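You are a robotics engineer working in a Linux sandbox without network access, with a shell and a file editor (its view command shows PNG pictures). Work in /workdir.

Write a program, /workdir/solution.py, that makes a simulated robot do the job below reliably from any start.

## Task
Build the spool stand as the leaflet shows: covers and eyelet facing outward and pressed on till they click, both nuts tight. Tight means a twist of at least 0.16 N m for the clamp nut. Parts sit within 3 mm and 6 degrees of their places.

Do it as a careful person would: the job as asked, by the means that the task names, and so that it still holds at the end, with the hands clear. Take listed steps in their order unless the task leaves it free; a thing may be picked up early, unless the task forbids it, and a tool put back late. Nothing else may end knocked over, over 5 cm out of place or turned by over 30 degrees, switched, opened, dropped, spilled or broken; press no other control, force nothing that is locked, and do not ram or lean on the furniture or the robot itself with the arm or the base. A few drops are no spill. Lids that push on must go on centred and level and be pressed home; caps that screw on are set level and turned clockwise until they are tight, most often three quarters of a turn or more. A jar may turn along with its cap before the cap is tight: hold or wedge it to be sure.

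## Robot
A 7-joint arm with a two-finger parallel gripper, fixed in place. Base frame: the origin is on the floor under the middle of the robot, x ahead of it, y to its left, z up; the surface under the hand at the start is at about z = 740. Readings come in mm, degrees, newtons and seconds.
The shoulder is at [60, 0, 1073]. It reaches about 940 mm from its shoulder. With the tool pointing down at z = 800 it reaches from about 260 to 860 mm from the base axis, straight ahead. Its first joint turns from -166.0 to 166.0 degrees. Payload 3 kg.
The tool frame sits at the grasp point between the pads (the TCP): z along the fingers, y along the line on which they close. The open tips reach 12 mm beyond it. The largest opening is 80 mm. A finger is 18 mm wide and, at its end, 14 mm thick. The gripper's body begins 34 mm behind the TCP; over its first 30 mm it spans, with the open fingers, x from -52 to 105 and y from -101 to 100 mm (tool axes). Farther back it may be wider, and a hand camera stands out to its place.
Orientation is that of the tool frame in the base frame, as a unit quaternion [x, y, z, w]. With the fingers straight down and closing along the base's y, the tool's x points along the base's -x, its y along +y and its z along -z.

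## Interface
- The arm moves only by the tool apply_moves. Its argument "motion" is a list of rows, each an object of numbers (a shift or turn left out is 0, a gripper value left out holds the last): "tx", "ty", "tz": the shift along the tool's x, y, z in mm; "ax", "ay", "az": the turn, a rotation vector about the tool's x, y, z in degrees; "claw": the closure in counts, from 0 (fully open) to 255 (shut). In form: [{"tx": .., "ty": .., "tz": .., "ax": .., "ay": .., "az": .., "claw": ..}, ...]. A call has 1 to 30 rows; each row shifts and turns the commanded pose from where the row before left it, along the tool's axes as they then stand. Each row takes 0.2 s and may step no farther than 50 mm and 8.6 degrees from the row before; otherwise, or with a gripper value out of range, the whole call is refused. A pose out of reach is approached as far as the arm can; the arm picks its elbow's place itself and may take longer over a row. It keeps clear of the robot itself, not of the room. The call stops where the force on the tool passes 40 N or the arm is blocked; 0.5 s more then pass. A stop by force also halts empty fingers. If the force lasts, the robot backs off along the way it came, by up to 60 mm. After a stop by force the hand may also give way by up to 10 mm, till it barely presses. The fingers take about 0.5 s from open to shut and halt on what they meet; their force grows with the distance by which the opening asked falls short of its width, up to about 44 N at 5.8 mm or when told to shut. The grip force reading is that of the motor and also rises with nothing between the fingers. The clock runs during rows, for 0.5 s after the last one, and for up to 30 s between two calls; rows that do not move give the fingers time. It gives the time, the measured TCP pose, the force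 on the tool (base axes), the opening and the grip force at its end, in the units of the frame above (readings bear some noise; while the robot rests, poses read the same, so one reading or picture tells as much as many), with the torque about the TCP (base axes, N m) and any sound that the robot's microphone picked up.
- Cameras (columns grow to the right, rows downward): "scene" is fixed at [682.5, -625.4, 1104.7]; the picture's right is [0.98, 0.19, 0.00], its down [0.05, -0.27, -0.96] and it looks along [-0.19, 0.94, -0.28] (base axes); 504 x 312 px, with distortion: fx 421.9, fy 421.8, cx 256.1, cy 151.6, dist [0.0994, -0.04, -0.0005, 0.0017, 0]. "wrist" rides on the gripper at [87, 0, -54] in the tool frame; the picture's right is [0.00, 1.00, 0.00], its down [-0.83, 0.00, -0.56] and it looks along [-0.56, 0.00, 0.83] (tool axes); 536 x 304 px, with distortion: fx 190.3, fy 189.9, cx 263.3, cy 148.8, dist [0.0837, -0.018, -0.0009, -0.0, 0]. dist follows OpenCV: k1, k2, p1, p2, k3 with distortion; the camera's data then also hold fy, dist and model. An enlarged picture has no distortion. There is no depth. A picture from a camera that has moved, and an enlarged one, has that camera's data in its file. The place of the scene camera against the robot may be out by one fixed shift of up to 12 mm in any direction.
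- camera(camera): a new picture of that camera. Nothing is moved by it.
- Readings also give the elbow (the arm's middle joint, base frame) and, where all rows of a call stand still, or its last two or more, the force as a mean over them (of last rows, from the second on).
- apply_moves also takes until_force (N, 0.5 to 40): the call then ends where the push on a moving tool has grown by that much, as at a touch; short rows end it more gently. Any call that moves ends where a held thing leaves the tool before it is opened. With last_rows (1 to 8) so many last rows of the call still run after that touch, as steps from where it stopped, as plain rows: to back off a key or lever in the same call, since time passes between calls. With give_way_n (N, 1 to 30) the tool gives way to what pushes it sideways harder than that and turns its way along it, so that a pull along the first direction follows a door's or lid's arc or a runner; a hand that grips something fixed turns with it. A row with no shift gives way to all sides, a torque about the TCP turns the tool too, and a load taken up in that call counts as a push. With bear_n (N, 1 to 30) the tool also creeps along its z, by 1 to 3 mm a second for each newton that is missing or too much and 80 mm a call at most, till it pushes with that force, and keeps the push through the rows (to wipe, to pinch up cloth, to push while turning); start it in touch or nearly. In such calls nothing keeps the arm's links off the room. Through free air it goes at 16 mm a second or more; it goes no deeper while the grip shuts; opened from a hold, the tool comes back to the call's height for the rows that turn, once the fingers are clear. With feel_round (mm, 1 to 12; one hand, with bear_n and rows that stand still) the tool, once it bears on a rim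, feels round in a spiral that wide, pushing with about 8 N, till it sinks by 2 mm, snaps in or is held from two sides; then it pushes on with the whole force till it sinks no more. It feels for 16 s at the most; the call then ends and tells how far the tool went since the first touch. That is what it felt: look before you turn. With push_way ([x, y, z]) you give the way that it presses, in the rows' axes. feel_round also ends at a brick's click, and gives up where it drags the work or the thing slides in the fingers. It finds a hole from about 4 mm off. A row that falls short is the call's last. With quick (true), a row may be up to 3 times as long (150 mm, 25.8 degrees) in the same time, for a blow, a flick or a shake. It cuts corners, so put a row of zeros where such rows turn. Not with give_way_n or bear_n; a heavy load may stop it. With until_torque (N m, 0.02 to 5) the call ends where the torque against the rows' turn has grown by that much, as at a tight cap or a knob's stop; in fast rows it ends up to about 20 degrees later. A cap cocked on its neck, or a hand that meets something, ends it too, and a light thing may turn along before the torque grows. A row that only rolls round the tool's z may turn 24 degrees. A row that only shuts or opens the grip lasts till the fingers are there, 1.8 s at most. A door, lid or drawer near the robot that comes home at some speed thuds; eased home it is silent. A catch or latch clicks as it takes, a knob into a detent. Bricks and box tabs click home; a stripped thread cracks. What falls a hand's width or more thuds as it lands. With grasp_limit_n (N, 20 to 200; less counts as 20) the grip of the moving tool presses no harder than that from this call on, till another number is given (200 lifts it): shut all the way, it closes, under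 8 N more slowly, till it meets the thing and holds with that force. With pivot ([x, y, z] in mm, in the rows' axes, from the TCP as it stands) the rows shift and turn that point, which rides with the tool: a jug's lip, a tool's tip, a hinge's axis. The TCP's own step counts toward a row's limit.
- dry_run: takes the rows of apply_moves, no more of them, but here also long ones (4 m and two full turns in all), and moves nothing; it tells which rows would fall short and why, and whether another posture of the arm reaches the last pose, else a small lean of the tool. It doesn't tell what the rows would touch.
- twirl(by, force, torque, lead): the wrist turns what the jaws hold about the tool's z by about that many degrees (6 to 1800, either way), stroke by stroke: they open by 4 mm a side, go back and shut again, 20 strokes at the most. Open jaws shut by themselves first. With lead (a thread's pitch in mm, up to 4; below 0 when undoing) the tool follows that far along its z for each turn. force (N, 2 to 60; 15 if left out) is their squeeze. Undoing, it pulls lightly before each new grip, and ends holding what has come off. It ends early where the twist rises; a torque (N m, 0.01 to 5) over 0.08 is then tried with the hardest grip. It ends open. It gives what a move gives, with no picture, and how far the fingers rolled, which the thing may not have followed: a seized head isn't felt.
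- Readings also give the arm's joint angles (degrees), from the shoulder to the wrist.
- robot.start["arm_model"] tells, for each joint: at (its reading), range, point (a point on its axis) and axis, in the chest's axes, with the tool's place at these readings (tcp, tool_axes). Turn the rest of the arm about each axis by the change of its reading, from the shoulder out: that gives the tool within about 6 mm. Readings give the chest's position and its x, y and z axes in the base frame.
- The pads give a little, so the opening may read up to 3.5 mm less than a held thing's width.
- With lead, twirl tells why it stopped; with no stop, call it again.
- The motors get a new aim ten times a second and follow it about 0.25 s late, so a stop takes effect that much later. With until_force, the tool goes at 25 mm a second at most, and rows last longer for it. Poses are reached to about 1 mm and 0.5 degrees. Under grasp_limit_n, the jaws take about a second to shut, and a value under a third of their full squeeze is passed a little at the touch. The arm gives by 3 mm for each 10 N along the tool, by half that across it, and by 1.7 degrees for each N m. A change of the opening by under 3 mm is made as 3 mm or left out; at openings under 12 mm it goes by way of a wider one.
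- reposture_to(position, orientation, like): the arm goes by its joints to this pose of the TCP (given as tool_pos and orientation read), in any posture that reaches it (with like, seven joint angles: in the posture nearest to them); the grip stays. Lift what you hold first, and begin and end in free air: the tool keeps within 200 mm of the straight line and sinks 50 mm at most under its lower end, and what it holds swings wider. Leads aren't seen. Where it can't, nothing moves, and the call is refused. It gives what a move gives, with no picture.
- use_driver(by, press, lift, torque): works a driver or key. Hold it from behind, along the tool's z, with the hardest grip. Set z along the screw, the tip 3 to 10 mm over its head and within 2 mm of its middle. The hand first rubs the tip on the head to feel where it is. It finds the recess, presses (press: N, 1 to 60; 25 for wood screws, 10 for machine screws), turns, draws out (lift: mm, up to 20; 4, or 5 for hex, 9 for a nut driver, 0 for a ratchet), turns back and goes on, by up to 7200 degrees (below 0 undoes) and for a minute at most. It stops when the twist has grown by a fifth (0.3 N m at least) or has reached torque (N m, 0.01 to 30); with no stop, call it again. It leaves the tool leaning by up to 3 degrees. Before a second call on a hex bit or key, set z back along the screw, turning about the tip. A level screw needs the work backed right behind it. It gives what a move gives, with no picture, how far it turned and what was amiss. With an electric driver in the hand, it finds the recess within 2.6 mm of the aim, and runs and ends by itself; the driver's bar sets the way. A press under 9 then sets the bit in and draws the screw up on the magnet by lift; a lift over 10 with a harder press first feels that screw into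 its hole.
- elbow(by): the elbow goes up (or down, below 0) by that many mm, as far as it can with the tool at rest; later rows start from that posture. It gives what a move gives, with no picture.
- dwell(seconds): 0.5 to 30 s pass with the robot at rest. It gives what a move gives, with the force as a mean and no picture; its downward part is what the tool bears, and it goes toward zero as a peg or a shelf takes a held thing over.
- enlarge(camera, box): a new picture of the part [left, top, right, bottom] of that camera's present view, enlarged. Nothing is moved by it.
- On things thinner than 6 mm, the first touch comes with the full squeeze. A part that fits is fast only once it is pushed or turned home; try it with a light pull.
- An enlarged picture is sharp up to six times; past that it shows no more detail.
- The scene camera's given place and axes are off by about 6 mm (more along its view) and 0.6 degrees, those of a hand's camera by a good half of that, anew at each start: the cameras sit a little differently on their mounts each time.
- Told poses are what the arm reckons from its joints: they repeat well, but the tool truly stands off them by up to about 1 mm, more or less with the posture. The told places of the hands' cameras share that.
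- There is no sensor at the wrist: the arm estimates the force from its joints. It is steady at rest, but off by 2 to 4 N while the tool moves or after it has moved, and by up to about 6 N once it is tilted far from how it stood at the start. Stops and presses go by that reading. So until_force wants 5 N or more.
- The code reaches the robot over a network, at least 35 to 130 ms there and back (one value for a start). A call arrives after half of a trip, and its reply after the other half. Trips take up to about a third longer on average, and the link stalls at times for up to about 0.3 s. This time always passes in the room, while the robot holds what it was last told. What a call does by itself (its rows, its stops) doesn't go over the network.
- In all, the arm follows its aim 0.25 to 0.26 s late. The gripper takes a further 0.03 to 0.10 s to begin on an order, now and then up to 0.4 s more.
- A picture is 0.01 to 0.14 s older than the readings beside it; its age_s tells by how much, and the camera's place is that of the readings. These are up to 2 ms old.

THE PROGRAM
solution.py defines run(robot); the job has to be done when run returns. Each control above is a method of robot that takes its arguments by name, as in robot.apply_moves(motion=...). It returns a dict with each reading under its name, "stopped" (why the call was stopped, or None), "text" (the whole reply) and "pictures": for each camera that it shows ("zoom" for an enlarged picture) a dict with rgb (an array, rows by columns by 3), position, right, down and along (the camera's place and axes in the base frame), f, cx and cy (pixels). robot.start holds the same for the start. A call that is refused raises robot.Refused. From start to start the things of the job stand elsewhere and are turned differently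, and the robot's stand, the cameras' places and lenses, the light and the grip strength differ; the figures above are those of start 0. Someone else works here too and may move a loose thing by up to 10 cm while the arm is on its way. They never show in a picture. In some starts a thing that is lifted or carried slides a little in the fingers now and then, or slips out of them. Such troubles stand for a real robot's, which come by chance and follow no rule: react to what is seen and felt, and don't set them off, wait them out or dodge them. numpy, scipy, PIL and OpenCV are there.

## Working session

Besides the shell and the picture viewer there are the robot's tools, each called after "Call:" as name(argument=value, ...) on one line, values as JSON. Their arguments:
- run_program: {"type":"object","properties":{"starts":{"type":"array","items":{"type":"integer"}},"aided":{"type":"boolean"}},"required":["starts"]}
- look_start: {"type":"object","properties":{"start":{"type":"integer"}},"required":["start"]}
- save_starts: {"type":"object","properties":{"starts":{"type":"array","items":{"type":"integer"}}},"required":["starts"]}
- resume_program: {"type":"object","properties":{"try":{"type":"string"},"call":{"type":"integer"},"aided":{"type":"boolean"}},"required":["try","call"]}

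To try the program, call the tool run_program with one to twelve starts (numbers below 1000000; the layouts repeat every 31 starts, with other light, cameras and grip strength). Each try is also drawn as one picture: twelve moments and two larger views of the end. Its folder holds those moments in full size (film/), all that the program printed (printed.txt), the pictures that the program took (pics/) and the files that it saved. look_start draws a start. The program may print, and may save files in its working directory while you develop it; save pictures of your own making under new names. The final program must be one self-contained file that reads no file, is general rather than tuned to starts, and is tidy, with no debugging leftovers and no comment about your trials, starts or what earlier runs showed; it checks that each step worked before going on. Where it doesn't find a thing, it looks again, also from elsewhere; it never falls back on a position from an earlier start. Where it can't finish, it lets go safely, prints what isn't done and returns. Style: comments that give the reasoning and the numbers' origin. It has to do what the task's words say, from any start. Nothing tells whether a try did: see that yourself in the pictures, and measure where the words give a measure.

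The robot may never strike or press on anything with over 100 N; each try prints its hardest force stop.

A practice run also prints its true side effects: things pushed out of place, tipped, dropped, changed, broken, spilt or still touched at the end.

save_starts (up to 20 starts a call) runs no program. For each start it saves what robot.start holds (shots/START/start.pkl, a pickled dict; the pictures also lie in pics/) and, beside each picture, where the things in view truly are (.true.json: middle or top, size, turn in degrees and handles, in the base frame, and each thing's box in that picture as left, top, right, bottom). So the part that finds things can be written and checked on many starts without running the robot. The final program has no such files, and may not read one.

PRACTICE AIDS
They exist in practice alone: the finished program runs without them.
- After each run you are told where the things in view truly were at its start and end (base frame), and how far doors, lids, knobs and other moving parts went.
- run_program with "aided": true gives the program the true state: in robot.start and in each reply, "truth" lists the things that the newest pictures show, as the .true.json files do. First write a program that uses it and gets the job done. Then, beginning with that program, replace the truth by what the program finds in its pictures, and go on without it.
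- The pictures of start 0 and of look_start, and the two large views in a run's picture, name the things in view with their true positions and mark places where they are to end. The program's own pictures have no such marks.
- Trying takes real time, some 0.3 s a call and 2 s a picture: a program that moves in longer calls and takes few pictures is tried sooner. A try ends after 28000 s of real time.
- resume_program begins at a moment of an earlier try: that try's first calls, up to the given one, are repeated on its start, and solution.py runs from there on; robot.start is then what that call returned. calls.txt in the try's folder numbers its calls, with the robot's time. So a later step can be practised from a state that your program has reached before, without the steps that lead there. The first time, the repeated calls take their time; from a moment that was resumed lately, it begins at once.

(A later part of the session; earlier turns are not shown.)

Call:
run_program(starts=[93,125,128,130,131,132,133,134,135,137,138,139], aided=true)

```text
start 93: the program ran to its end; ended at 2122 s after 1322 calls; force stops 0; side effects: none; picture: runs/043_start93/film.png
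truly, at the start (base frame, mm): spool stand base middle [524.0, 289.0, 767.0], turned -55.0 degrees; roller rail middle [425.0, 604.0, 756.0], turned 61.0 degrees; roller bearing middle [363.0, 364.0, 755.0], turned -46.0 degrees; roller bearing middle [325.0, 404.0, 755.0], turned -46.0 degrees; roller rail middle [833.0, 216.0, 754.0], turned -130.0 degrees; roller bearing middle [598.0, 108.0, 755.0], turned -38.0 degrees; roller bearing middle [642.0, 74.0, 755.0], turned -38.0 degrees; clamp bar middle [631.0, 3.0, 758.0], turned -38.0 degrees; filament guide middle [251.0, 391.0, 753.0], turned 44.0 degrees; rail cover middle [351.0, 477.0, 760.0], turned -46.0 degrees; clamp nut middle [429.0, 408.0, 754.0], turned -157.0 degrees; rail cover middle [712.0, 108.0, 760.0], turned -38.0 degrees; clamp nut middle [770.0, 17.0, 754.0], turned 28.0 degrees; guide eyelet middle [283.0, 343.0, 756.0], turned 71.0 degrees; stand rail board middle [337.0, 463.0, 748.0], turned -46.0 degrees; teal t-shirt middle [176.0, 709.0, 784.0], its own corners (two of the hem, then the upper outer ends) [[248.0, 648.0, 743.0], [155.0, 703.0, 742.0], [324.0, 743.0, 752.0], [183.0, 618.0, 741.0]], the middle of its top edge [121.0, 810.0, 745.0], 12% lying open
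truly, at the end (base frame, mm): spool stand base middle [521.0, 289.0, 767.0], turned -55.0 degrees; roller rail middle [504.0, 315.0, 772.0], turned -145.0 degrees; roller bearing middle [506.0, 238.0, 782.0], turned 35.0 degrees; roller bearing middle [468.0, 292.0, 782.0], turned 125.0 degrees; roller rail middle [539.0, 263.0, 772.0], turned 35.0 degrees; roller bearing middle [574.0, 286.0, 782.0], turned -143.0 degrees; roller bearing middle [537.0, 340.0, 782.0], turned 35.0 degrees; clamp bar middle [521.0, 289.0, 778.0], turned -55.0 degrees; filament guide middle [454.0, 242.0, 777.0], turned -55.0 degrees; rail cover middle [498.0, 322.0, 778.0], turned -145.0 degrees; clamp nut middle [561.0, 233.0, 789.0], turned -138.0 degrees; rail cover middle [544.0, 256.0, 778.0], turned 35.0 degrees; clamp nut middle [482.0, 345.0, 789.0], turned 75.0 degrees; guide eyelet middle [449.0, 239.0, 793.0], turned -55.0 degrees; stand rail board middle [337.0, 464.0, 748.0], turned -46.0 degrees; stand clamp board middle [700.0, 92.0, 748.0], turned -38.0 degrees
done

start 125: the program ran to its end; ended at 2370 s after 1398 calls; force stops 0; side effects: none; picture: runs/043_start125/film.png
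truly, at the start (base frame, mm): spool stand base middle [532.0, 293.0, 767.0], turned 54.0 degrees; roller rail middle [428.0, 590.0, 756.0], turned 61.0 degrees; roller bearing middle [354.0, 367.0, 755.0], turned -45.0 degrees; roller bearing middle [315.0, 406.0, 755.0], turned -45.0 degrees; roller rail middle [801.0, 153.0, 757.0], turned -12.0 degrees; roller bearing middle [613.0, 116.0, 755.0], turned -47.0 degrees; roller bearing middle [651.0, 76.0, 755.0], turned -47.0 degrees; clamp bar middle [630.0, 8.0, 758.0], turned -47.0 degrees; filament guide middle [240.0, 395.0, 753.0], turned 88.0 degrees; rail cover middle [341.0, 480.0, 760.0], turned -45.0 degrees; clamp nut middle [162.0, 440.0, 754.0], turned 7.0 degrees; rail cover middle [726.0, 99.0, 760.0], turned -47.0 degrees; clamp nut middle [708.0, 3.0, 754.0], turned 103.0 degrees; guide eyelet middle [339.0, 326.0, 756.0], turned 12.0 degrees; stand rail board middle [326.0, 466.0, 748.0], turned -45.0 degrees; teal t-shirt middle [176.0, 709.0, 784.0], its own corners (two of the hem, then the upper outer ends) [[248.0, 648.0, 743.0], [155.0, 703.0, 742.0], [324.0, 743.0, 752.0], [182.0, 618.0, 741.0]], the middle of its top edge [120.0, 810.0, 745.0], 12% lying open
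truly, at the end (base frame, mm): spool stand base middle [530.0, 293.0, 767.0], turned 54.0 degrees; roller rail middle [512.0, 268.0, 772.0], turned -36.0 degrees; roller bearing middle [516.0, 344.0, 782.0], turned 143.0 degrees; roller bearing middle [478.0, 292.0, 782.0], turned -38.0 degrees; roller rail middle [549.0, 318.0, 772.0], turned 144.0 degrees; roller bearing middle [583.0, 295.0, 782.0], turned -34.0 degrees; roller bearing middle [545.0, 243.0, 782.0], turned -38.0 degrees; clamp bar middle [530.0, 294.0, 778.0], turned -126.0 degrees; filament guide middle [596.0, 245.0, 777.0], turned 53.0 degrees; rail cover middle [554.0, 325.0, 778.0], turned 144.0 degrees; clamp nut middle [490.0, 238.0, 789.0], turned 97.0 degrees; rail cover middle [507.0, 261.0, 778.0], turned -36.0 degrees; clamp nut middle [570.0, 348.0, 789.0], turned -28.0 degrees; guide eyelet middle [601.0, 241.0, 793.0], turned -127.0 degrees; stand clamp board middle [711.0, 85.0, 748.0], turned -47.0 degrees; spool stand leaflet middle [742.0, 518.0, 873.0], turned -39.0 degrees
done

start 128: the program ran to its end; ended at 2211 s after 1405 calls; force stops 0; side effects: none; picture: runs/043_start128/film.png
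truly, at the start (base frame, mm): spool stand base middle [562.0, 380.0, 767.0], turned -36.0 degrees; roller rail middle [447.0, 661.0, 757.0], turned 117.0 degrees; roller bearing middle [396.0, 464.0, 755.0], turned -48.0 degrees; roller bearing middle [359.0, 504.0, 755.0], turned -48.0 degrees; roller rail middle [897.0, 301.0, 756.0], turned -101.0 degrees; roller bearing middle [692.0, 215.0, 755.0], turned -47.0 degrees; roller bearing middle [729.0, 175.0, 755.0], turned -47.0 degrees; clamp bar middle [708.0, 107.0, 758.0], turned -47.0 degrees; filament guide middle [229.0, 514.0, 753.0], turned 122.0 degrees; rail cover middle [387.0, 578.0, 760.0], turned -48.0 degrees; clamp nut middle [303.0, 535.0, 754.0], turned -142.0 degrees; rail cover middle [804.0, 198.0, 760.0], turned -47.0 degrees; clamp nut middle [737.0, 127.0, 754.0], turned -147.0 degrees; guide eyelet middle [456.0, 516.0, 756.0], turned 2.0 degrees; stand clamp board middle [790.0, 184.0, 748.0], turned -47.0 degrees
truly, at the end (base frame, mm): spool stand base middle [561.0, 380.0, 767.0], turned -37.0 degrees; roller rail middle [586.0, 361.0, 772.0], turned 53.0 degrees; roller bearing middle [561.0, 327.0, 782.0], turned 53.0 degrees; roller bearing middle [510.0, 366.0, 782.0], turned -128.0 degrees; roller rail middle [536.0, 399.0, 772.0], turned -126.0 degrees; roller bearing middle [612.0, 394.0, 782.0], turned 143.0 degrees; roller bearing middle [560.0, 433.0, 782.0], turned 144.0 degrees; clamp bar middle [561.0, 380.0, 778.0], turned 143.0 degrees; filament guide middle [512.0, 314.0, 777.0], turned -36.0 degrees; rail cover middle [529.0, 404.0, 778.0], turned -126.0 degrees; clamp nut middle [506.0, 421.0, 789.0], turned -153.0 degrees; rail cover middle [593.0, 356.0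, 778.0], turned 53.0 degrees; clamp nut middle [615.0, 339.0, 789.0], turned -155.0 degrees; guide eyelet middle [508.0, 309.0, 793.0], turned 144.0 degrees; stand rail board middle [373.0, 564.0, 748.0], turned -48.0 degrees; stand clamp board middle [790.0, 184.0, 748.0], turned -47.0 degrees
done

start 130: the program ran to its end; ended at 2251 s after 1378 calls; force stops 0; side effects: none; picture: runs/043_start130/film.png
truly, at the start (base frame, mm): spool stand base middle [633.0, 393.0, 767.0], turned -131.0 degrees; roller rail middle [495.0, 629.0, 757.0], turned -44.0 degrees; roller bearing middle [458.0, 461.0, 755.0], turned -44.0 degrees; roller bearing middle [418.0, 499.0, 755.0], turned -44.0 degrees; roller rail middle [894.0, 263.0, 757.0], turned -48.0 degrees; roller bearing middle [725.0, 230.0, 755.0], turned -48.0 degrees; roller bearing middle [762.0, 190.0, 755.0], turned -48.0 degrees; clamp bar middle [740.0, 122.0, 758.0], turned -48.0 degrees; filament guide middle [342.0, 520.0, 753.0], turned -7.0 degrees; rail cover middle [442.0, 574.0, 760.0], turned -44.0 degrees; clamp nut middle [505.0, 509.0, 754.0], turned -92.0 degrees; rail cover middle [837.0, 211.0, 760.0], turned -48.0 degrees; clamp nut middle [833.0, 48.0, 754.0], turned -117.0 degrees; guide eyelet middle [398.0, 540.0, 756.0], turned 25.0 degrees; stand rail board middle [428.0, 559.0, 748.0], turned -44.0 degrees; teal t-shirt middle [282.0, 815.0, 784.0], its own corners (two of the hem, then the upper outer ends) [[354.0, 754.0, 743.0], [261.0, 809.0, 742.0], [430.0, 849.0, 752.0], [289.0, 724.0, 741.0]], the middle of its top edge [227.0, 916.0, 745.0], 12% lying open
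truly, at the end (base frame, mm): spool stand base middle [632.0, 393.0, 767.0], turned -131.0 degrees; roller rail middle [612.0, 370.0, 772.0], turned -41.0 degrees; roller bearing middle [579.0, 396.0, 782.0], turned -42.0 degrees; roller bearing middle [622.0, 445.0, 782.0], turned 137.0 degrees; roller rail middle [653.0, 416.0, 772.0], turned 139.0 degrees; roller bearing middle [642.0, 341.0, 782.0], turned 140.0 degrees; roller bearing middle [685.0, 390.0, 782.0], turned -39.0 degrees; clamp bar middle [632.0, 393.0, 778.0], turned 49.0 degrees; filament guide middle [571.0, 447.0, 777.0], turned -132.0 degrees; rail cover middle [606.0, 363.0, 778.0], turned -41.0 degrees; clamp nut middle [587.0, 342.0, 789.0], turned 32.0 degrees; rail cover middle [659.0, 423.0, 778.0], turned 139.0 degrees; clamp nut middle [677.0, 445.0, 789.0], turned -145.0 degrees; guide eyelet middle [566.0, 451.0, 793.0], turned 48.0 degrees; stand rail board middle [427.0, 558.0, 748.0], turned -44.0 degrees; spool stand leaflet middle [836.0, 601.0, 873.0], turned -39.0 degrees
done

start 131: the program ran to its end; ended at 2040 s after 1276 calls; force stops 0; side effects: none; picture: runs/043_start131/film.png
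truly, at the start (base frame, mm): spool stand base middle [503.0, 353.0, 767.0], turned -38.0 degrees; roller rail middle [412.0, 671.0, 757.0], turned -45.0 degrees; roller bearing middle [372.0, 449.0, 755.0], turned -44.0 degrees; roller bearing middle [333.0, 487.0, 755.0], turned -44.0 degrees; roller rail middle [808.0, 282.0, 755.0], turned 48.0 degrees; roller bearing middle [596.0, 156.0, 755.0], turned -36.0 degrees; roller bearing middle [640.0, 124.0, 755.0], turned -36.0 degrees; clamp bar middle [632.0, 53.0, 758.0], turned -36.0 degrees; filament guide middle [222.0, 470.0, 753.0], turned 54.0 degrees; rail cover middle [357.0, 562.0, 760.0], turned -44.0 degrees; clamp nut middle [287.0, 533.0, 754.0], turned -44.0 degrees; rail cover middle [710.0, 161.0, 760.0], turned -36.0 degrees; clamp nut middle [642.0, 225.0, 754.0], turned 133.0 degrees; guide eyelet middle [322.0, 439.0, 756.0], turned 48.0 degrees; stand clamp board middle [698.0, 144.0, 748.0], turned -36.0 degrees
truly, at the end (base frame, mm): spool stand base middle [503.0, 352.0, 767.0], turned -38.0 degrees; roller rail middle [478.0, 371.0, 772.0], turned -128.0 degrees; roller bearing middle [554.0, 365.0, 782.0], turned -126.0 degrees; roller bearing middle [451.0, 339.0, 782.0], turned -130.0 degrees; roller rail middle [527.0, 333.0, 772.0], turned 52.0 degrees; roller bearing middle [503.0, 299.0, 782.0], turned 54.0 degrees; roller bearing middle [502.0, 405.0, 782.0], turned 52.0 degrees; clamp bar middle [503.0, 352.0, 778.0], turned 142.0 degrees; filament guide middle [452.0, 287.0, 777.0], turned -37.0 degrees; rail cover middle [471.0, 377.0, 778.0], turned -128.0 degrees; clamp nut middle [449.0, 394.0, 789.0], turned -74.0 degrees; rail cover middle [534.0, 328.0,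 778.0], turned 52.0 degrees; clamp nut middle [556.0, 311.0, 789.0], turned -122.0 degrees; guide eyelet middle [449.0, 283.0, 793.0], turned 143.0 degrees; stand clamp board middle [697.0, 144.0, 748.0], turned -36.0 degrees; stand rail board middle [343.0, 548.0, 748.0], turned -45.0 degrees
done

start 132: the program ran to its end; ended at 2297 s after 1369 calls; force stops 0; side effects: none; picture: runs/043_start132/film.png
truly, at the start (base frame, mm): spool stand base middle [475.0, 293.0, 767.0], turned 127.0 degrees; roller rail middle [392.0, 644.0, 754.0], turned 85.0 degrees; roller bearing middle [306.0, 401.0, 755.0], turned -49.0 degrees; roller bearing middle [270.0, 442.0, 755.0], turned -49.0 degrees; roller rail middle [727.0, 184.0, 757.0], turned -43.0 degrees; roller bearing middle [560.0, 137.0, 755.0], turned -43.0 degrees; roller bearing middle [601.0, 100.0, 755.0], turned -43.0 degrees; clamp bar middle [584.0, 31.0, 758.0], turned -43.0 degrees; filament guide middle [199.0, 442.0, 753.0], turned 178.0 degrees; rail cover middle [301.0, 515.0, 760.0], turned -49.0 degrees; clamp nut middle [245.0, 476.0, 754.0], turned 175.0 degrees; rail cover middle [674.0, 127.0, 760.0], turned -43.0 degrees; clamp nut middle [722.0, 23.0, 754.0], turned -120.0 degrees; guide eyelet middle [219.0, 375.0, 756.0], turned 5.0 degrees; stand clamp board middle [660.0, 113.0, 748.0], turned -43.0 degrees
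truly, at the end (base frame, mm): spool stand base middle [474.0, 292.0, 767.0], turned 126.0 degrees; roller rail middle [492.0, 267.0, 772.0], turned 37.0 degrees; roller bearing middle [488.0, 344.0, 782.0], turned 37.0 degrees; roller bearing middle [459.0, 241.0, 782.0], turned 35.0 degrees; roller rail middle [455.0, 318.0, 772.0], turned -144.0 degrees; roller bearing middle [421.0, 294.0, 782.0], turned 126.0 degrees; roller bearing middle [526.0, 292.0, 782.0], turned -143.0 degrees; clamp bar middle [474.0, 293.0, 778.0], turned -54.0 degrees; filament guide middle [540.0, 341.0, 777.0], turned 126.0 degrees; rail cover middle [450.0, 325.0, 778.0], turned -144.0 degrees; clamp nut middle [433.0, 347.0, 789.0], turned 46.0 degrees; rail cover middle [497.0, 260.0, 778.0], turned 37.0 degrees; clamp nut middle [514.0, 238.0, 789.0], turned 79.0 degrees; guide eyelet middle [545.0, 344.0, 793.0], turned 126.0 degrees; spool stand leaflet middle [713.0, 550.0, 873.0], turned -51.0 degrees; stand clamp board middle [661.0, 113.0, 748.0], turned -43.0 degrees
done

start 133: the program ran to its end; ended at 418 s after 229 calls; force stops 0; side effects: stand rail0 is still touched; picture: runs/043_start133/film.png
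truly, at the start (base frame, mm): spool stand base middle [615.0, 302.0, 767.0], turned -30.0 degrees; roller rail middle [475.0, 545.0, 757.0], turned -42.0 degrees; roller bearing middle [443.0, 375.0, 755.0], turned -42.0 degrees; roller bearing middle [402.0, 412.0, 755.0], turned -42.0 degrees; roller rail middle [907.0, 165.0, 757.0], turned -61.0 degrees; roller bearing middle [712.0, 149.0, 755.0], turned -52.0 degrees; roller bearing middle [745.0, 105.0, 755.0], turned -52.0 degrees; clamp bar middle [718.0, 40.0, 758.0], turned -52.0 degrees; filament guide middle [491.0, 427.0, 753.0], turned -23.0 degrees; rail cover middle [423.0, 488.0, 760.0], turned -42.0 degrees; clamp nut middle [362.0, 439.0, 754.0], turned -21.0 degrees; rail cover middle [822.0, 121.0, 760.0], turned -52.0 degrees; clamp nut middle [888.0, 23.0, 754.0], turned 69.0 degrees; guide eyelet middle [366.0, 371.0, 756.0], turned -28.0 degrees; stand rail board middle [409.0, 473.0, 748.0], turned -42.0 degrees; stand clamp board middle [806.0, 108.0, 748.0], turned -52.0 degrees
truly, at the end (base frame, mm): spool stand base middle [615.0, 302.0, 767.0], turned -30.0 degrees; roller rail middle [293.0, 490.0, 790.0], turned 56.0 degrees; roller bearing middle [443.0, 375.0, 755.0], turned -42.0 degrees; roller bearing middle [402.0, 412.0, 755.0], turned -42.0 degrees; roller rail middle [643.0, 286.0, 772.0], turned 60.0 degrees; roller bearing middle [712.0, 149.0, 755.0], turned -52.0 degrees; roller bearing middle [745.0, 105.0, 755.0], turned -52.0 degrees; clamp bar middle [718.0, 40.0, 758.0], turned -52.0 degrees; filament guide middle [491.0, 427.0, 753.0], turned -23.0 degrees; rail cover middle [423.0, 487.0, 760.0], turned -42.0 degrees; clamp nut middle [362.0, 439.0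, 754.0], turned -21.0 degrees; rail cover middle [822.0, 121.0, 760.0], turned -52.0 degrees; clamp nut middle [888.0, 23.0, 754.0], turned 69.0 degrees; guide eyelet middle [366.0, 371.0, 756.0], turned -28.0 degrees; stand rail board middle [409.0, 473.0, 748.0], turned -42.0 degrees; teal t-shirt middle [282.0, 744.0, 784.0], its own corners (two of the hem, then the upper outer ends) [[354.0, 683.0, 743.0], [261.0, 738.0, 742.0], [430.0, 778.0, 752.0], [289.0, 653.0, 741.0]], the middle of its top edge [227.0, 845.0, 745.0], 12% lying open
failed error("OpenCV(4.12.0) /io/opencv/modules/imgproc/src/imgwarp.cpp:1703: error: (-215:Assertion failed) !_map1.empty() in function 'remap'\n") 1

start 134: the program ran to its end; ended at 2043 s after 1278 calls; force stops 0; side effects: none; picture: runs/043_start134/film.png
truly, at the start (base frame, mm): spool stand base middle [574.0, 336.0, 767.0], turned -129.0 degrees; roller rail middle [400.0, 534.0, 757.0], turned -45.0 degrees; roller bearing middle [359.0, 366.0, 755.0], turned -45.0 degrees; roller bearing middle [320.0, 405.0, 755.0], turned -45.0 degrees; roller rail middle [782.0, 145.0, 757.0], turned -43.0 degrees; roller bearing middle [616.0, 99.0, 755.0], turned -43.0 degrees; roller bearing middle [656.0, 61.0, 755.0], turned -43.0 degrees; clamp bar middle [639.0, -8.0, 758.0], turned -43.0 degrees; filament guide middle [247.0, 391.0, 753.0], turned 45.0 degrees; rail cover middle [345.0, 480.0, 760.0], turned -45.0 degrees; clamp nut middle [274.0, 451.0, 754.0], turned -45.0 degrees; rail cover middle [730.0, 89.0, 760.0], turned -43.0 degrees; clamp nut middle [740.0, 14.0, 754.0], turned 172.0 degrees; guide eyelet middle [243.0, 348.0, 756.0], turned 43.0 degrees; stand clamp board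 middle [716.0, 74.0, 748.0], turned -43.0 degrees
truly, at the end (base frame, mm): spool stand base middle [573.0, 335.0, 767.0], turned -129.0 degrees; roller rail middle [554.0, 311.0, 772.0], turned -39.0 degrees; roller bearing middle [520.0, 336.0, 782.0], turned -41.0 degrees; roller bearing middle [561.0, 387.0, 782.0], turned 51.0 degrees; roller rail middle [593.0, 360.0, 772.0], turned 141.0 degrees; roller bearing middle [586.0, 283.0, 782.0], turned -38.0 degrees; roller bearing middle [626.0, 334.0, 782.0], turned 51.0 degrees; clamp bar middle [574.0, 335.0, 778.0], turned 51.0 degrees; filament guide middle [509.0, 386.0, 777.0], turned -128.0 degrees; rail cover middle [548.0, 304.0, 778.0], turned -39.0 degrees; clamp nut middle [531.0, 282.0, 789.0], turned 93.0 degrees; rail cover middle [598.0, 366.0, 778.0], turned 141.0 degrees; clamp nut middle [616.0, 388.0, 789.0], turned -96.0 degrees; guide eyelet middle [504.0, 390.0, 793.0], turned -128.0 degrees; stand rail board middle [331.0, 465.0, 748.0], turned -45.0 degrees; spool stand leaflet middle [729.0, 533.0, 873.0], turned -47.0 degrees
done

start 135: the program ran to its end; ended at 2472 s after 1527 calls; force stops 0; side effects: none; picture: runs/043_start135/film.png
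truly, at the start (base frame, mm): spool stand base middle [549.0, 438.0, 767.0], turned -37.0 degrees; roller rail middle [393.0, 715.0, 757.0], turned 174.0 degrees; roller bearing middle [321.0, 503.0, 755.0], turned -52.0 degrees; roller bearing middle [287.0, 546.0, 755.0], turned -52.0 degrees; roller rail middle [764.0, 285.0, 757.0], turned -41.0 degrees; roller bearing middle [600.0, 232.0, 755.0], turned -41.0 degrees; roller bearing middle [642.0, 196.0, 755.0], turned -41.0 degrees; clamp bar middle [628.0, 126.0, 758.0], turned -41.0 degrees; filament guide middle [252.0, 498.0, 753.0], turned 76.0 degrees; rail cover middle [320.0, 617.0, 760.0], turned -52.0 degrees; clamp nut middle [375.0, 519.0, 754.0], turned -143.0 degrees; rail cover middle [714.0, 227.0, 760.0], turned -41.0 degrees; clamp nut middle [755.0, 144.0, 754.0], turned 164.0 degrees; guide eyelet middle [276.0, 592.0, 756.0], turned -56.0 degrees; stand clamp board middle [701.0, 211.0, 748.0], turned -41.0 degrees
truly, at the end (base frame, mm): spool stand base middle [547.0, 436.0, 767.0], turned -37.0 degrees; roller rail middle [522.0, 455.0, 772.0], turned -127.0 degrees; roller bearing middle [497.0, 422.0, 782.0], turned -129.0 degrees; roller bearing middle [547.0, 489.0, 782.0], turned 142.0 degrees; roller rail middle [572.0, 417.0, 772.0], turned 53.0 degrees; roller bearing middle [598.0, 450.0, 782.0], turned 55.0 degrees; roller bearing middle [548.0, 383.0, 782.0], turned -37.0 degrees; clamp bar middle [547.0, 436.0, 778.0], turned -37.0 degrees; filament guide middle [498.0, 371.0, 777.0], turned -37.0 degrees; rail cover middle [515.0, 460.0, 778.0], turned -127.0 degrees; clamp nut middle [601.0, 395.0, 789.0], turned 27.0 degrees; rail cover middle [579.0, 412.0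, 778.0], turned 53.0 degrees; clamp nut middle [493.0, 477.0, 789.0], turned 139.0 degrees; guide eyelet middle [494.0, 366.0, 793.0], turned -37.0 degrees; stand clamp board middle [701.0, 211.0, 748.0], turned -41.0 degrees; stand rail board middle [305.0, 605.0, 748.0], turned -52.0 degrees
done

start 137: the program ran to its end; ended at 2335 s after 1384 calls; force stops 0; side effects: none; picture: runs/043_start137/film.png
truly, at the start (base frame, mm): spool stand base middle [596.0, 391.0, 767.0], turned -46.0 degrees; roller rail middle [474.0, 638.0, 757.0], turned -175.0 degrees; roller bearing middle [430.0, 437.0, 755.0], turned -45.0 degrees; roller bearing middle [391.0, 476.0, 755.0], turned -45.0 degrees; roller rail middle [861.0, 229.0, 757.0], turned -70.0 degrees; roller bearing middle [656.0, 171.0, 755.0], turned -49.0 degrees; roller bearing middle [692.0, 130.0, 755.0], turned -49.0 degrees; clamp bar middle [668.0, 63.0, 758.0], turned -49.0 degrees; filament guide middle [346.0, 435.0, 753.0], turned -22.0 degrees; rail cover middle [416.0, 550.0, 760.0], turned -45.0 degrees; clamp nut middle [257.0, 472.0, 754.0], turned -138.0 degrees; rail cover middle [768.0, 149.0, 760.0], turned -49.0 degrees; clamp nut middle [776.0, 10.0, 754.0], turned -2.0 degrees; guide eyelet middle [586.0, 542.0, 756.0], turned -139.0 degrees; stand rail board middle [402.0, 536.0, 748.0], turned -45.0 degrees
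truly, at the end (base frame, mm): spool stand base middle [595.0, 390.0, 767.0], turned -46.0 degrees; roller rail middle [573.0, 413.0, 772.0], turned -136.0 degrees; roller bearing middle [647.0, 396.0, 782.0], turned 42.0 degrees; roller bearing middle [542.0, 385.0, 782.0], turned 133.0 degrees; roller rail middle [616.0, 368.0, 772.0], turned 44.0 degrees; roller bearing middle [587.0, 338.0, 782.0], turned -138.0 degrees; roller bearing middle [603.0, 443.0, 782.0], turned -138.0 degrees; clamp bar middle [595.0, 391.0, 778.0], turned -46.0 degrees; filament guide middle [535.0, 334.0, 777.0], turned -46.0 degrees; rail cover middle [567.0, 419.0, 778.0], turned -136.0 degrees; clamp nut middle [548.0, 440.0, 789.0], turned 129.0 degrees; rail cover middle [622.0, 361.0, 778.0], turned 44.0 degrees; clamp nut middle [642.0, 341.0, 789.0], turned 69.0 degrees; guide eyelet middle [531.0, 330.0, 793.0], turned 134.0 degrees; stand rail board middle [402.0, 536.0, 748.0], turned -45.0 degrees; spool stand leaflet middle [783.0, 542.0, 873.0], turned -44.0 degrees
done

start 138: the program ran to its end; ended at 2308 s after 1370 calls; force stops 0; side effects: none; picture: runs/043_start138/film.png
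truly, at the start (base frame, mm): spool stand base middle [578.0, 468.0, 767.0], turned -52.0 degrees; roller rail middle [438.0, 762.0, 757.0], turned -179.0 degrees; roller bearing middle [392.0, 538.0, 755.0], turned -45.0 degrees; roller bearing middle [353.0, 576.0, 755.0], turned -45.0 degrees; roller rail middle [792.0, 307.0, 757.0], turned -46.0 degrees; roller bearing middle [624.0, 270.0, 755.0], turned -46.0 degrees; roller bearing middle [662.0, 230.0, 755.0], turned -46.0 degrees; clamp bar middle [642.0, 162.0, 758.0], turned -46.0 degrees; filament guide middle [437.0, 582.0, 753.0], turned -47.0 degrees; rail cover middle [378.0, 651.0, 760.0], turned -45.0 degrees; clamp nut middle [211.0, 586.0, 754.0], turned 39.0 degrees; rail cover middle [737.0, 254.0, 760.0], turned -46.0 degrees; clamp nut middle [815.0, 200.0, 754.0], turned 24.0 degrees; guide eyelet middle [373.0, 502.0, 756.0], turned -94.0 degrees; stand clamp board middle [723.0, 240.0, 748.0], turned -46.0 degrees
truly, at the end (base frame, mm): spool stand base middle [577.0, 468.0, 767.0], turned -51.0 degrees; roller rail middle [558.0, 493.0, 772.0], turned -141.0 degrees; roller bearing middle [564.0, 417.0, 782.0], turned 37.0 degrees; roller bearing middle [524.0, 467.0, 782.0], turned 129.0 degrees; roller rail middle [596.0, 444.0, 772.0], turned 39.0 degrees; roller bearing middle [630.0, 469.0, 782.0], turned 129.0 degrees; roller bearing middle [590.0, 520.0, 782.0], turned -143.0 degrees; clamp bar middle [576.0, 469.0, 778.0], turned 128.0 degrees; filament guide middle [513.0, 417.0, 777.0], turned -51.0 degrees; rail cover middle [552.0, 500.0, 778.0], turned -141.0 degrees; clamp nut middle [534.0, 521.0, 789.0], turned 132.0 degrees; rail cover middle [602.0, 437.0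, 778.0], turned 39.0 degrees; clamp nut middle [619.0, 415.0, 789.0], turned 136.0 degrees; guide eyelet middle [508.0, 413.0, 793.0], turned -51.0 degrees; stand rail board middle [364.0, 637.0, 748.0], turned -45.0 degrees; stand clamp board middle [723.0, 240.0, 748.0], turned -46.0 degrees
done

start 139: the program ran to its end; ended at 1359 s after 1008 calls; force stops 0; side effects: none; picture: runs/043_start139/film.png
truly, at the start (base frame, mm): spool stand base middle [569.0, 315.0, 767.0], turned 134.0 degrees; roller rail middle [438.0, 594.0, 757.0], turned 173.0 degrees; roller bearing middle [402.0, 403.0, 755.0], turned -45.0 degrees; roller bearing middle [363.0, 442.0, 755.0], turned -45.0 degrees; roller rail middle [888.0, 242.0, 755.0], turned 179.0 degrees; roller bearing middle [667.0, 155.0, 755.0], turned -41.0 degrees; roller bearing middle [709.0, 118.0, 755.0], turned -41.0 degrees; clamp bar middle [694.0, 49.0, 758.0], turned -41.0 degrees; filament guide middle [265.0, 412.0, 753.0], turned 161.0 degrees; rail cover middle [388.0, 516.0, 760.0], turned -45.0 degrees; clamp nut middle [207.0, 458.0, 754.0], turned 76.0 degrees; rail cover middle [781.0, 148.0, 760.0], turned -41.0 degrees; clamp nut middle [750.0, 90.0, 754.0], turned 152.0 degrees; guide eyelet middle [464.0, 440.0, 756.0], turned 85.0 degrees; stand rail board middle [373.0, 502.0, 748.0], turned -45.0 degrees
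truly, at the end (base frame, mm): spool stand base middle [569.0, 315.0, 767.0], turned 134.0 degrees; roller rail middle [547.0, 338.0, 772.0], turned -136.0 degrees; roller bearing middle [561.0, 263.0, 781.0], turned 40.0 degrees; roller rail middle [590.0, 293.0, 772.0], turned 44.0 degrees; roller bearing middle [576.0, 368.0, 781.0], turned 44.0 degrees; roller bearing middle [621.0, 321.0, 781.0], turned -136.0 degrees; clamp bar middle [694.0, 49.0, 758.0], turned -41.0 degrees; filament guide middle [265.0, 412.0, 753.0], turned 161.0 degrees; rail cover middle [529.0, 372.0, 766.0], turned -75.0 degrees; clamp nut middle [207.0, 458.0, 754.0], turned 76.0 degrees; rail cover middle [781.0, 149.0, 760.0], turned -41.0 degrees; clamp nut middle [750.0, 90.0, 754.0], turned 152.0 degrees; guide eyelet middle [441.0, 440.0, 756.0], turned 158.0 degrees; spool stand leaflet middle [768.0, 556.0, 873.0], turned -46.0 degrees; stand rail board middle [373.0, 502.0, 748.0], turned -45.0 degrees; stand clamp board middle [767.0, 133.0, 748.0], turned -41.0 degrees
failed Setback('no way to take the cover') 6
```

```bash
cd /workdir/runs; tail -n 32 043_start133/log.txt | cut -c1-900; echo; grep -n "STEP 6" 043_start139/log.txt | head -3;  grep -v "seed" 043_start139/log.txt | sed -n '/STEP 6/,$p' | cut -c1-260 | head -90
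```

```text
259 #130 inspect 0.9 0.65 0.67 0.2 [([0.1 0 -0.3] [0 1 0]) ([0.7 0 -0.7] [-0.1 1.9 0])]
259 #130 inspect 0.8 0.65 0.69 0.3 [([0.1 0 -0.3] [0 1 0]) ([0.5 0.1 -0.6] [0.3 1.8 0.8])]
269 #137 put [-0.77 -0.44 0.86] [0.1 0.1 0.2] [-42.5 71.3 44 74.5 -7.8 54.8 -102.8]
274 #140 cost 0.0
274 #140 plan rail w 13.3 tcp [6 27.5 6.6] z [0 -1 0] cam 0.0 to None
280 #143 locate rail 5 0.75 [0 0.7 0] [773 -49.8 771.8] [0 1 0]
287 #150 grip -0.4 40.3 [0.36 0.71 0.21] [-0.2 0.5 0] [0.2 0.2 1.1] [-11.8 54.1 10.2 81.2 -11.2 46.1 4]
293 #154 inspect 0.9 0.64 0.68 0.2 [([0.2 -0.3 0] [-0.5 -0.1 0.1]) ([0.4 -0.2 -0.3] [-0.9 0.1 0.1])]
293 #154 inspect 0.8 0.64 0.7 0.4 [([0.2 -0.3 0] [-0.5 -0.1 0.1]) ([0.6 -0.2 -0.4] [-1.5 0.1 0.2])]
293 #155 base 0.65 [-0.35 -0.03 0.53] [0.05 -0.03 -0.04] 740.53
298 #159 before [0.25 -0.45 -15.02] [0.07 -0.14 0.34] [4.8 44.2 23.6 101.8 -27 39.7 -16.7]
307 #165 wiggle 12.7 3.0
312 #167 wiggle 12.4 4.2
328 #177 left -0.28 6.3
340 #184 base 0.79 [0.19 0.15 -0.05] [0.09 0.25 -0.03] 740.48
340 #185 confirm rail 0.66 [0.1 0.2 1.2] [2.5 0.2 0]
341 #186 STEP 1 rail 829
341 #186 cost 9.5
341 #186 plan rail w 60 tcp [0 3.5 -5.5] z [0 -0.26 0.97] cam 0.25 to ([325 539 762] [0 0 -1])
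355 #188 toppled? 0.38 0.36 [-0.09 0.07 0.99]
355 #188 locate rail 5 0.38 [1.5 -1 0.1] [391.6 504.1 762.7] [-0.11 0.03 -0.99]
355 #189 toppled? 0.47 0.38 [-0.06 0.12 -0.99]
355 #189 locate rail 22 0.47 [2.2 -2.2 2.2] [392.3 502.9 764.9] [-0.15 -0.09 -0.98]
373 #215 seed rail [371 497] 0.53 ([391.8 505.1 762.4] [-0.16 0.13 -0.98])
373 #215 cost 9.6
373 #215 plan rail w 35.3 tcp [-49.5 30 -9.1] z [0.26 0 0.97] cam 0.09 to ([313 477 762] [0 0 -1])
403 #218 toppled? 0.58 0.59 [-0.05 0 -1]
403 #218 locate rail 5 0.58 [-1.4 -1.4 2.8] [390.4 503.7 765.2] [-0.05 0 -1]
413 #225 grip -1.0 40.1 [0.82 -0.35 0.02] [-0.2 0.4 -0.5] [-1.9 -0.4 2] [33.6 49.1 24.4 91.8 -16.5 54.9 32.4]
418 #229 inspect 0.9 0.3 0.34 0.5 [([-0.1 0.1 0.2] [0 -0.5 0]) ([-0.2 0.1 1.1] [-0.1 -1.8 0.1])]
418 #229 inspect 0.8 0.3 0.54 3.1 [([-0.1 0.1 0.2] [0 -0.5 0]) ([-3.4 1 5.2] [-2.6 -4.8 0])]
418 #229 w] 0.75 toll)[:3] [view] ~~~~^^^^^^^^^^^^^^^^^^^^^^^^^^^^^^^^^^^^^^^^^^ File "solution.py" line 474 in scan here = view.sample(field pixels) * view.inside(pixels)[.. None] ~~~~~~~~~~~^^^^^^^^^^^^^^^ File "solution.py" line 411 in sample return cv2.remap(image pixels[.. 0] pixels[.. 1] cv2.INTER_LINEAR ~~~~~~~~~^^^^^^^^^^^^^^^^^^^^^^^^^^^^^^^^^^^^^^^^^^^^^^^^^^^^^^^^^ borderMode=cv2.BORDER_REPLICATE) ^^^^^^^^^^^^^^^^^^^^^^^^^^^^^^^^ cv2.error: OpenCV(4.12.0) /io/opencv/modules/imgproc/src/imgwarp.cpp:1703: error: (-215:Assertion failed) !_map1.empty() in function 'remap'

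230:1022 #753 STEP 6 cover 1727
247:1106 #803 STEP 6 cover 1822
260:1134 #828 STEP 6 cover 1867
1022 #753 STEP 6 cover 1727
1028 #755 base 0.82 [0.61 -0.2 0.03] [-0.22 -0.35 0] 740.35
1028 #755 host 0.8 [0.12 0.01 -0.14] [1.8 0.1 0]
1028 #756 confirm bearing 0.94 [-0.1 -0.1 4] [0.8 -0.1 0]
1028 #757 confirm bearing 0.89 [0.1 0.3 1.4] [1.1 0.3 0]
1032 #763 cost 9.3
1032 #763 plan cover w 48.4 tcp [-32.8 26.5 11.5] z [0 -0.5 -0.87] cam -0.5 to ([497 528 748] [0 1 0])
1049 #767 locate cover 5 0.88 [0.3 -1.2 0] [387.5 516 759.8] [0 0 1]
1057 #774 grip -1.2 35.2 [-0.77 -0.11 0] [0.2 0.3 0.2] [0.8 0.6 2.9] [57.2 55.6 1.7 75.9 5.3 77.5 -169.3]
1068 #779 inspect 0.9 0.81 0.8 0.4 [([0.1 0.2 0] [0 -0.3 0]) ([-0.7 0.1 0.6] [0 -0.4 0])]
1078 #786 put [0.52 -0.11 0.24] [-0.1 -0.2 -0.3] [46.9 60.7 -16.6 77.9 68.5 88.1 36.3]
1083 #789 cost 0.0
1083 #789 plan cover w 48.4 tcp [-32.8 27 2.5] z [0 -1 0] cam -0.0 to None
1091 #792 locate cover 5 0.79 [-0.2 0.6 0] [500.5 526.5 765.6] [0 1 0]
1099 #799 grip -0.6 35.7 [-0.55 -0.18 -0.4] [0.3 -0.1 0] [-0.3 -0.1 3.1] [65.8 44.8 -16.8 100.9 19.4 37.1 -107.2]
1106 #802 ! stopped in row 22: the held thing left the tool; the commanded pose is now the measured one [0.3 1.9 0.4]
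1106 #802 SETBACK stopped in row 22: the held thing left the tool; the commanded pose is now the measured one
1106 #803 STEP 6 cover 1822
1110 #806 base 0.69 [0.22 -0.16 -0.03] [0.06 0.07 -0.04] 740.32
1110 #806 host 0.6 [-0.07 0.19 0.18] [1.6 0.1 0]
1110 #807 confirm bearing 0.93 [-0.3 0.2 3.4] [1 0 0]
1110 #808 confirm bearing 0.9 [0 0.1 1.6] [1.2 0.1 0]
1114 #814 gone eyelet
1126 #827 cost inf
1126 #827 SETBACK no way to take the cover
1134 #828 STEP 6 cover 1867
1137 #830 base 0.66 [0.08 -0.14 -0.04] [0.01 0.01 0.04] 740.28
1137 #830 host 0.61 [-0.04 -0.1 -0.01] [1.9 0.2 0]
1137 #831 confirm bearing 0.92 [-0.2 0.2 3.5] [0.9 -0.1 0]
1137 #832 confirm bearing 0.9 [0 0.2 1.6] [1.1 0.1 0]
1152 #851 cost inf
1152 #851 SETBACK no way to take the cover
1167 #852 STEP 6 cover 1920
1170 #854 base 0.67 [-0.1 0.13 0] [0 0.03 -0.01] 740.28
1170 #854 host 0.58 [0 -0.1 0] [1.7 0.2 0]
1170 #855 confirm bearing 0.9 [0.1 -0.5 2.7] [0.3 -0.1 0]
1170 #856 confirm bearing 0.89 [0 0.2 1.6] [1.1 0.1 0]
1184 #874 cost inf
1184 #874 SETBACK no way to take the cover
1199 #875 STEP 6 cover 1972
1202 #877 base 0.66 [0.08 -0.23 0.03] [0 -0.02 -0.03] 740.31
1202 #877 host 0.59 [0.04 0.19 0.07] [1.7 0.2 -0.1]
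1202 #878 confirm bearing 0.93 [-0.3 0.2 3.5] [0.9 -0.2 0]
1202 #879 confirm bearing 0.88 [0.1 0.1 1.6] [1.2 0.1 0]
1213 #896 cost inf
1213 #896 SETBACK no way to take the cover
1226 #897 STEP 6 cover 2014
1229 #899 base 0.64 [-0.25 0.23 -0.04] [0.01 -0.01 0.04] 740.27
1229 #899 host 0.6 [-0.03 -0.1 -0.1] [1.9 0.2 -0.1]
1229 #900 confirm bearing 0.94 [-0.3 0.2 3.5] [0.9 0 0]
1229 #901 confirm bearing 0.91 [0.1 0.1 1.6] [1 0 0]
1240 #918 cost inf
1240 #918 SETBACK no way to take the cover
1253 #919 STEP 6 cover 2055
1257 #921 base 0.67 [-0.01 -0.2 0.18] [-0.03 0 -0.04] 740.45
1257 #921 host 0.58 [0.01 -0.06 -0.06] [1.7 0.2 -0.1]
1257 #922 confirm bearing 0.95 [-0.2 0.2 3.5] [1 -0.1 0]
1257 #923 confirm bearing 0.89 [0 0.2 1.6] [1.2 0 0]
1268 #941 cost inf
1268 #941 SETBACK no way to take the cover
1284 #942 STEP 6 cover 2103
1287 #944 base 0.67 [0.24 0.28 -0.28] [0.04 0 0.06] 740.17
1287 #944 host 0.61 [0.01 -0.11 0.03] [1.8 0.2 -0.1]
1287 #945 confirm bearing 0.93 [-0.2 0.2 3.4] [1.2 0.3 0]
1287 #946 confirm bearing 0.89 [-0.1 0.3 1.5] [1.1 0 0]
1299 #963 cost inf
1299 #963 SETBACK no way to take the cover
1308 #964 STEP 6 cover 2139
1312 #966 base 0.66 [0.12 -0.1 0.13] [-0.01 0.01 -0.04] 740.29
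1312 #966 host 0.6 [-0.03 0.23 0.16] [1.9 0.2 -0.1]
1312 #967 confirm bearing 0.94 [-0.3 0.2 3.5] [0.9 -0.2 0]
1312 #968 confirm bearing 0.91 [0.1 0.1 1.6] [1 0.1 0]
1323 #985 cost inf
1323 #985 SETBACK no way to take the cover
1336 #986 STEP 6 cover 2176
1339 #988 base 0.66 [-0.19 -0.03 0.01] [-0.02 0 0.01] 740.31
1339 #988 host 0.61 [0.03 -0.09 -0.09] [1.8 0.3 -0.1]
1339 #989 confirm bearing 0.95 [-0.2 0.2 3.5] [0.9 -0.1 0]
1339 #990 confirm bearing 0.87 [0.1 0.2 1.6] [1.1 0.1 0]
1352 #1008 cost inf
1352 #1008 SETBACK no way to take the cover
1352 #1008 call last): File "solution.py" line 2508 in run c.build() ~~~~~~~^^ File "solution.py" line 2142 in build self.fill(seat) ~~~~~~~~~^^^^^^ File "solution.py" line 2179 in fill self.insert(seat) ~~~~~~~~~~~^^^^^^ File "solution.py" line 2300 in insert
```

```bash
cd /workdir/runs; for d in 043_*; do echo $d $(grep -c "raise elbow" $d/log.txt) $(grep -c overhang $d/log.txt); grep SETBACK $d/log.txt | cut -c1-110; done
```

```text
043_start125 0 0
810 #515 SETBACK the bearing has slid in the fingers
1238 #796 SETBACK the bar has slid in the fingers
043_start128 0 0
043_start130 0 0
043_start131 0 0
043_start132 0 0
437 #261 SETBACK stopped in row 3: the held thing left the tool; the commanded pose is now the measured one
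043_start133 0 0
149 #60 SETBACK stopped in row 9: the held thing left the tool; the commanded pose is now the measured one
043_start134 0 0
043_start135 0 0
209 #110 SETBACK stopped in row 2: the held thing left the tool; the commanded pose is now the measured one
633 #418 SETBACK the bearing has slid in the fingers
861 #603 SETBACK the bearing didn't go in
043_start137 0 0
043_start138 0 0
043_start139 0 0
133 #63 SETBACK stopped in row 9: the held thing left the tool; the commanded pose is now the measured one
281 #159 SETBACK stopped in row 2: the held thing left the tool; the commanded pose is now the measured one
353 #196 SETBACK stopped in row 2: the force on the tool changed by as much as was asked; the commanded pose n
526 #317 SETBACK stopped in row 5: the held thing left the tool; the commanded pose is now the measured one
1106 #802 SETBACK stopped in row 22: the held thing left the tool; the commanded pose is now the measured one
1126 #827 SETBACK no way to take the cover
1152 #851 SETBACK no way to take the cover
1184 #874 SETBACK no way to take the cover
1213 #896 SETBACK no way to take the cover
1240 #918 SETBACK no way to take the cover
1268 #941 SETBACK no way to take the cover
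1299 #963 SETBACK no way to take the cover
1323 #985 SETBACK no way to take the cover
1352 #1008 SETBACK no way to take the cover
043_start93 1 0
```

```bash
cd /workdir/runs/043_start139; ls film | tail -5; ls pics | wc -l; grep "seed cover" log.txt | sed -n '/^11[0-9][0-9]/p' | head -20; grep -h "^82[0-7] " truth.txt | tail -1 | cut -c1-900; ls pics | awk -F_ '$1>=812 && $1<=828' | grep png | head -30; ls state_*
```

```text
07_619s.png
08_806s.png
09_994s.png
10_1167s.png
11_1359s.png
758
1114 #815 seed cover [444 288] 0.11 ([455 266.1 751.8] [0 0 1])
1114 #817 seed cover [625 224] 0.3 ([645.5 218.1 755.6] [0.02 0.79 -0.61])
1114 #818 seed cover [665 511] 0.41 ([674 541.7 743.7] [0 0 1])
1126 #827 seed cover [527 367] 0.74 ([529 372.5 765.7] [0.42 0.07 -0.9])
1141 #839 seed cover [440 287] 0.09 ([457.5 301.1 751.8] [0 0 1])
1141 #841 seed cover [624 224] 0.36 ([647.5 219.7 754.7] [0 0.77 -0.63])
1141 #842 seed cover [653 523] 0.44 ([667.9 537.3 751.8] [0 0 1])
1152 #850 seed cover [527 367] 0.77 ([529.4 372.5 765] [0.42 0.05 -0.91])
1152 #851 seed cover [696 308] 0.22 ([703.5 283 755.8] [0.02 0.8 -0.59])
1174 #864 seed cover [624 224] 0.3 ([646.7 218.8 754.5] [0 0.77 -0.63])
1174 #865 seed cover [655 522] 0.43 ([668.3 536.7 751.7] [0 0 1])
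1184 #873 seed cover [527 367] 0.79 ([529.4 372.4 765.7] [0.42 0.05 -0.9])
1184 #874 seed cover [695 308] 0.4 ([712.5 293.5 756.2] [-0.02 0.8 -0.59])
827 [('base', 569, 315, 767, 134, 0), ('rail', 547, 338, 772, -136, 92), ('bearing', 515, 311, 781, -51, 92), ('bearing', 561, 263, 781, 40, 92), ('rail', 590, 293, 772, 44, 92), ('bearing', 576, 368, 781, 44, 92), ('bearing', 621, 321, 781, -136, 92), ('bar', 694, 49, 758, -41, 0), ('guide', 265, 412, 753, 161, 0), ('cover', 529, 372, 766, -75, 155), ('nut', 207, 458, 754, 76, 0), ('cover', 781, 149, 760, -41, 0), ('nut', 750, 90, 754, 152, 0), ('eyelet', 441, 440, 756, 158, 0), ('leaflet', 768, 556, 873, -46, 0), ('board', 373, 502, 748, -45, 0)]
812_zoom.png
813_zoom.png
814_zoom.png
815_zoom.png
816_zoom.png
821_zoom.png
state_146.bin
state_160.bin
state_207.bin
state_278.bin
state_318.bin
state_50.bin
state_519.bin
state_597.bin
state_64.bin
state_673.bin
state_753.bin
state_803.bin
state_828.bin
state_852.bin
state_875.bin
state_897.bin
state_919.bin
state_942.bin
state_964.bin
state_986.bin
```

```bash
cd /workdir/runs/043_start139; ls pics | awk -F_ '$1>=820 && $1<=856' | grep png | tr '\n' ' '; python3 - <<'E'
import cv2,glob,numpy as np
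fs=['pics/824_zoom.png','pics/827_zoom.png','pics/850_zoom.png','pics/854_zoom.png']
import os
fs=[f for f in fs if os.path.exists(f)]
ims=[cv2.resize(cv2.imread(f),(700,400)) for f in fs]
while len(ims)<4: ims.append(ims[0]*0)
cv2.imwrite('/tmp/m.png',np.vstack([np.hstack(ims[:2]),np.hstack(ims[2:])]))
print(fs)
E
```

```text
821_zoom.png 833_zoom.png 846_zoom.png Traceback (most recent call last):
  File "<stdin>", line 6, in <module>
IndexError: list index out of range
```

View /tmp/m.png

```text
The path /tmp/m.png does not exist. Please provide a valid path.
```

```bash
cd /workdir/runs/043_start139; ls pics | grep png | tail -20 | tr '\n' ' '; ls ov08[0-5]*; python3 - <<'E'
import cv2,glob,numpy as np
fs=['pics/821_zoom.png','pics/833_zoom.png','pics/846_zoom.png',sorted(glob.glob('ov083*host*'))[0]]
ims=[cv2.resize(cv2.imread(f),(700,400)) for f in fs]
cv2.imwrite('/tmp/m.png',np.vstack([np.hstack(ims[:2]),np.hstack(ims[2:])]))
E
```

```text
975_zoom.png 978_zoom.png 979_zoom.png 980_zoom.png 982_zoom.png 983_zoom.png 984_zoom.png 985_zoom.png 986_zoom.png 987_zoom.png 988_zoom.png 990_zoom.png 991_zoom.png 992_zoom.png 993_zoom.png 994_zoom.png 995_zoom.png 996_zoom.png 997_zoom.png 998_zoom.png ov0806_host.jpg
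ov0807_confirm.jpg
ov0808_confirm.jpg
ov0830_host.jpg
ov0831_confirm.jpg
ov0832_confirm.jpg
ov0854_host.jpg
ov0855_confirm.jpg
ov0856_confirm.jpg
```

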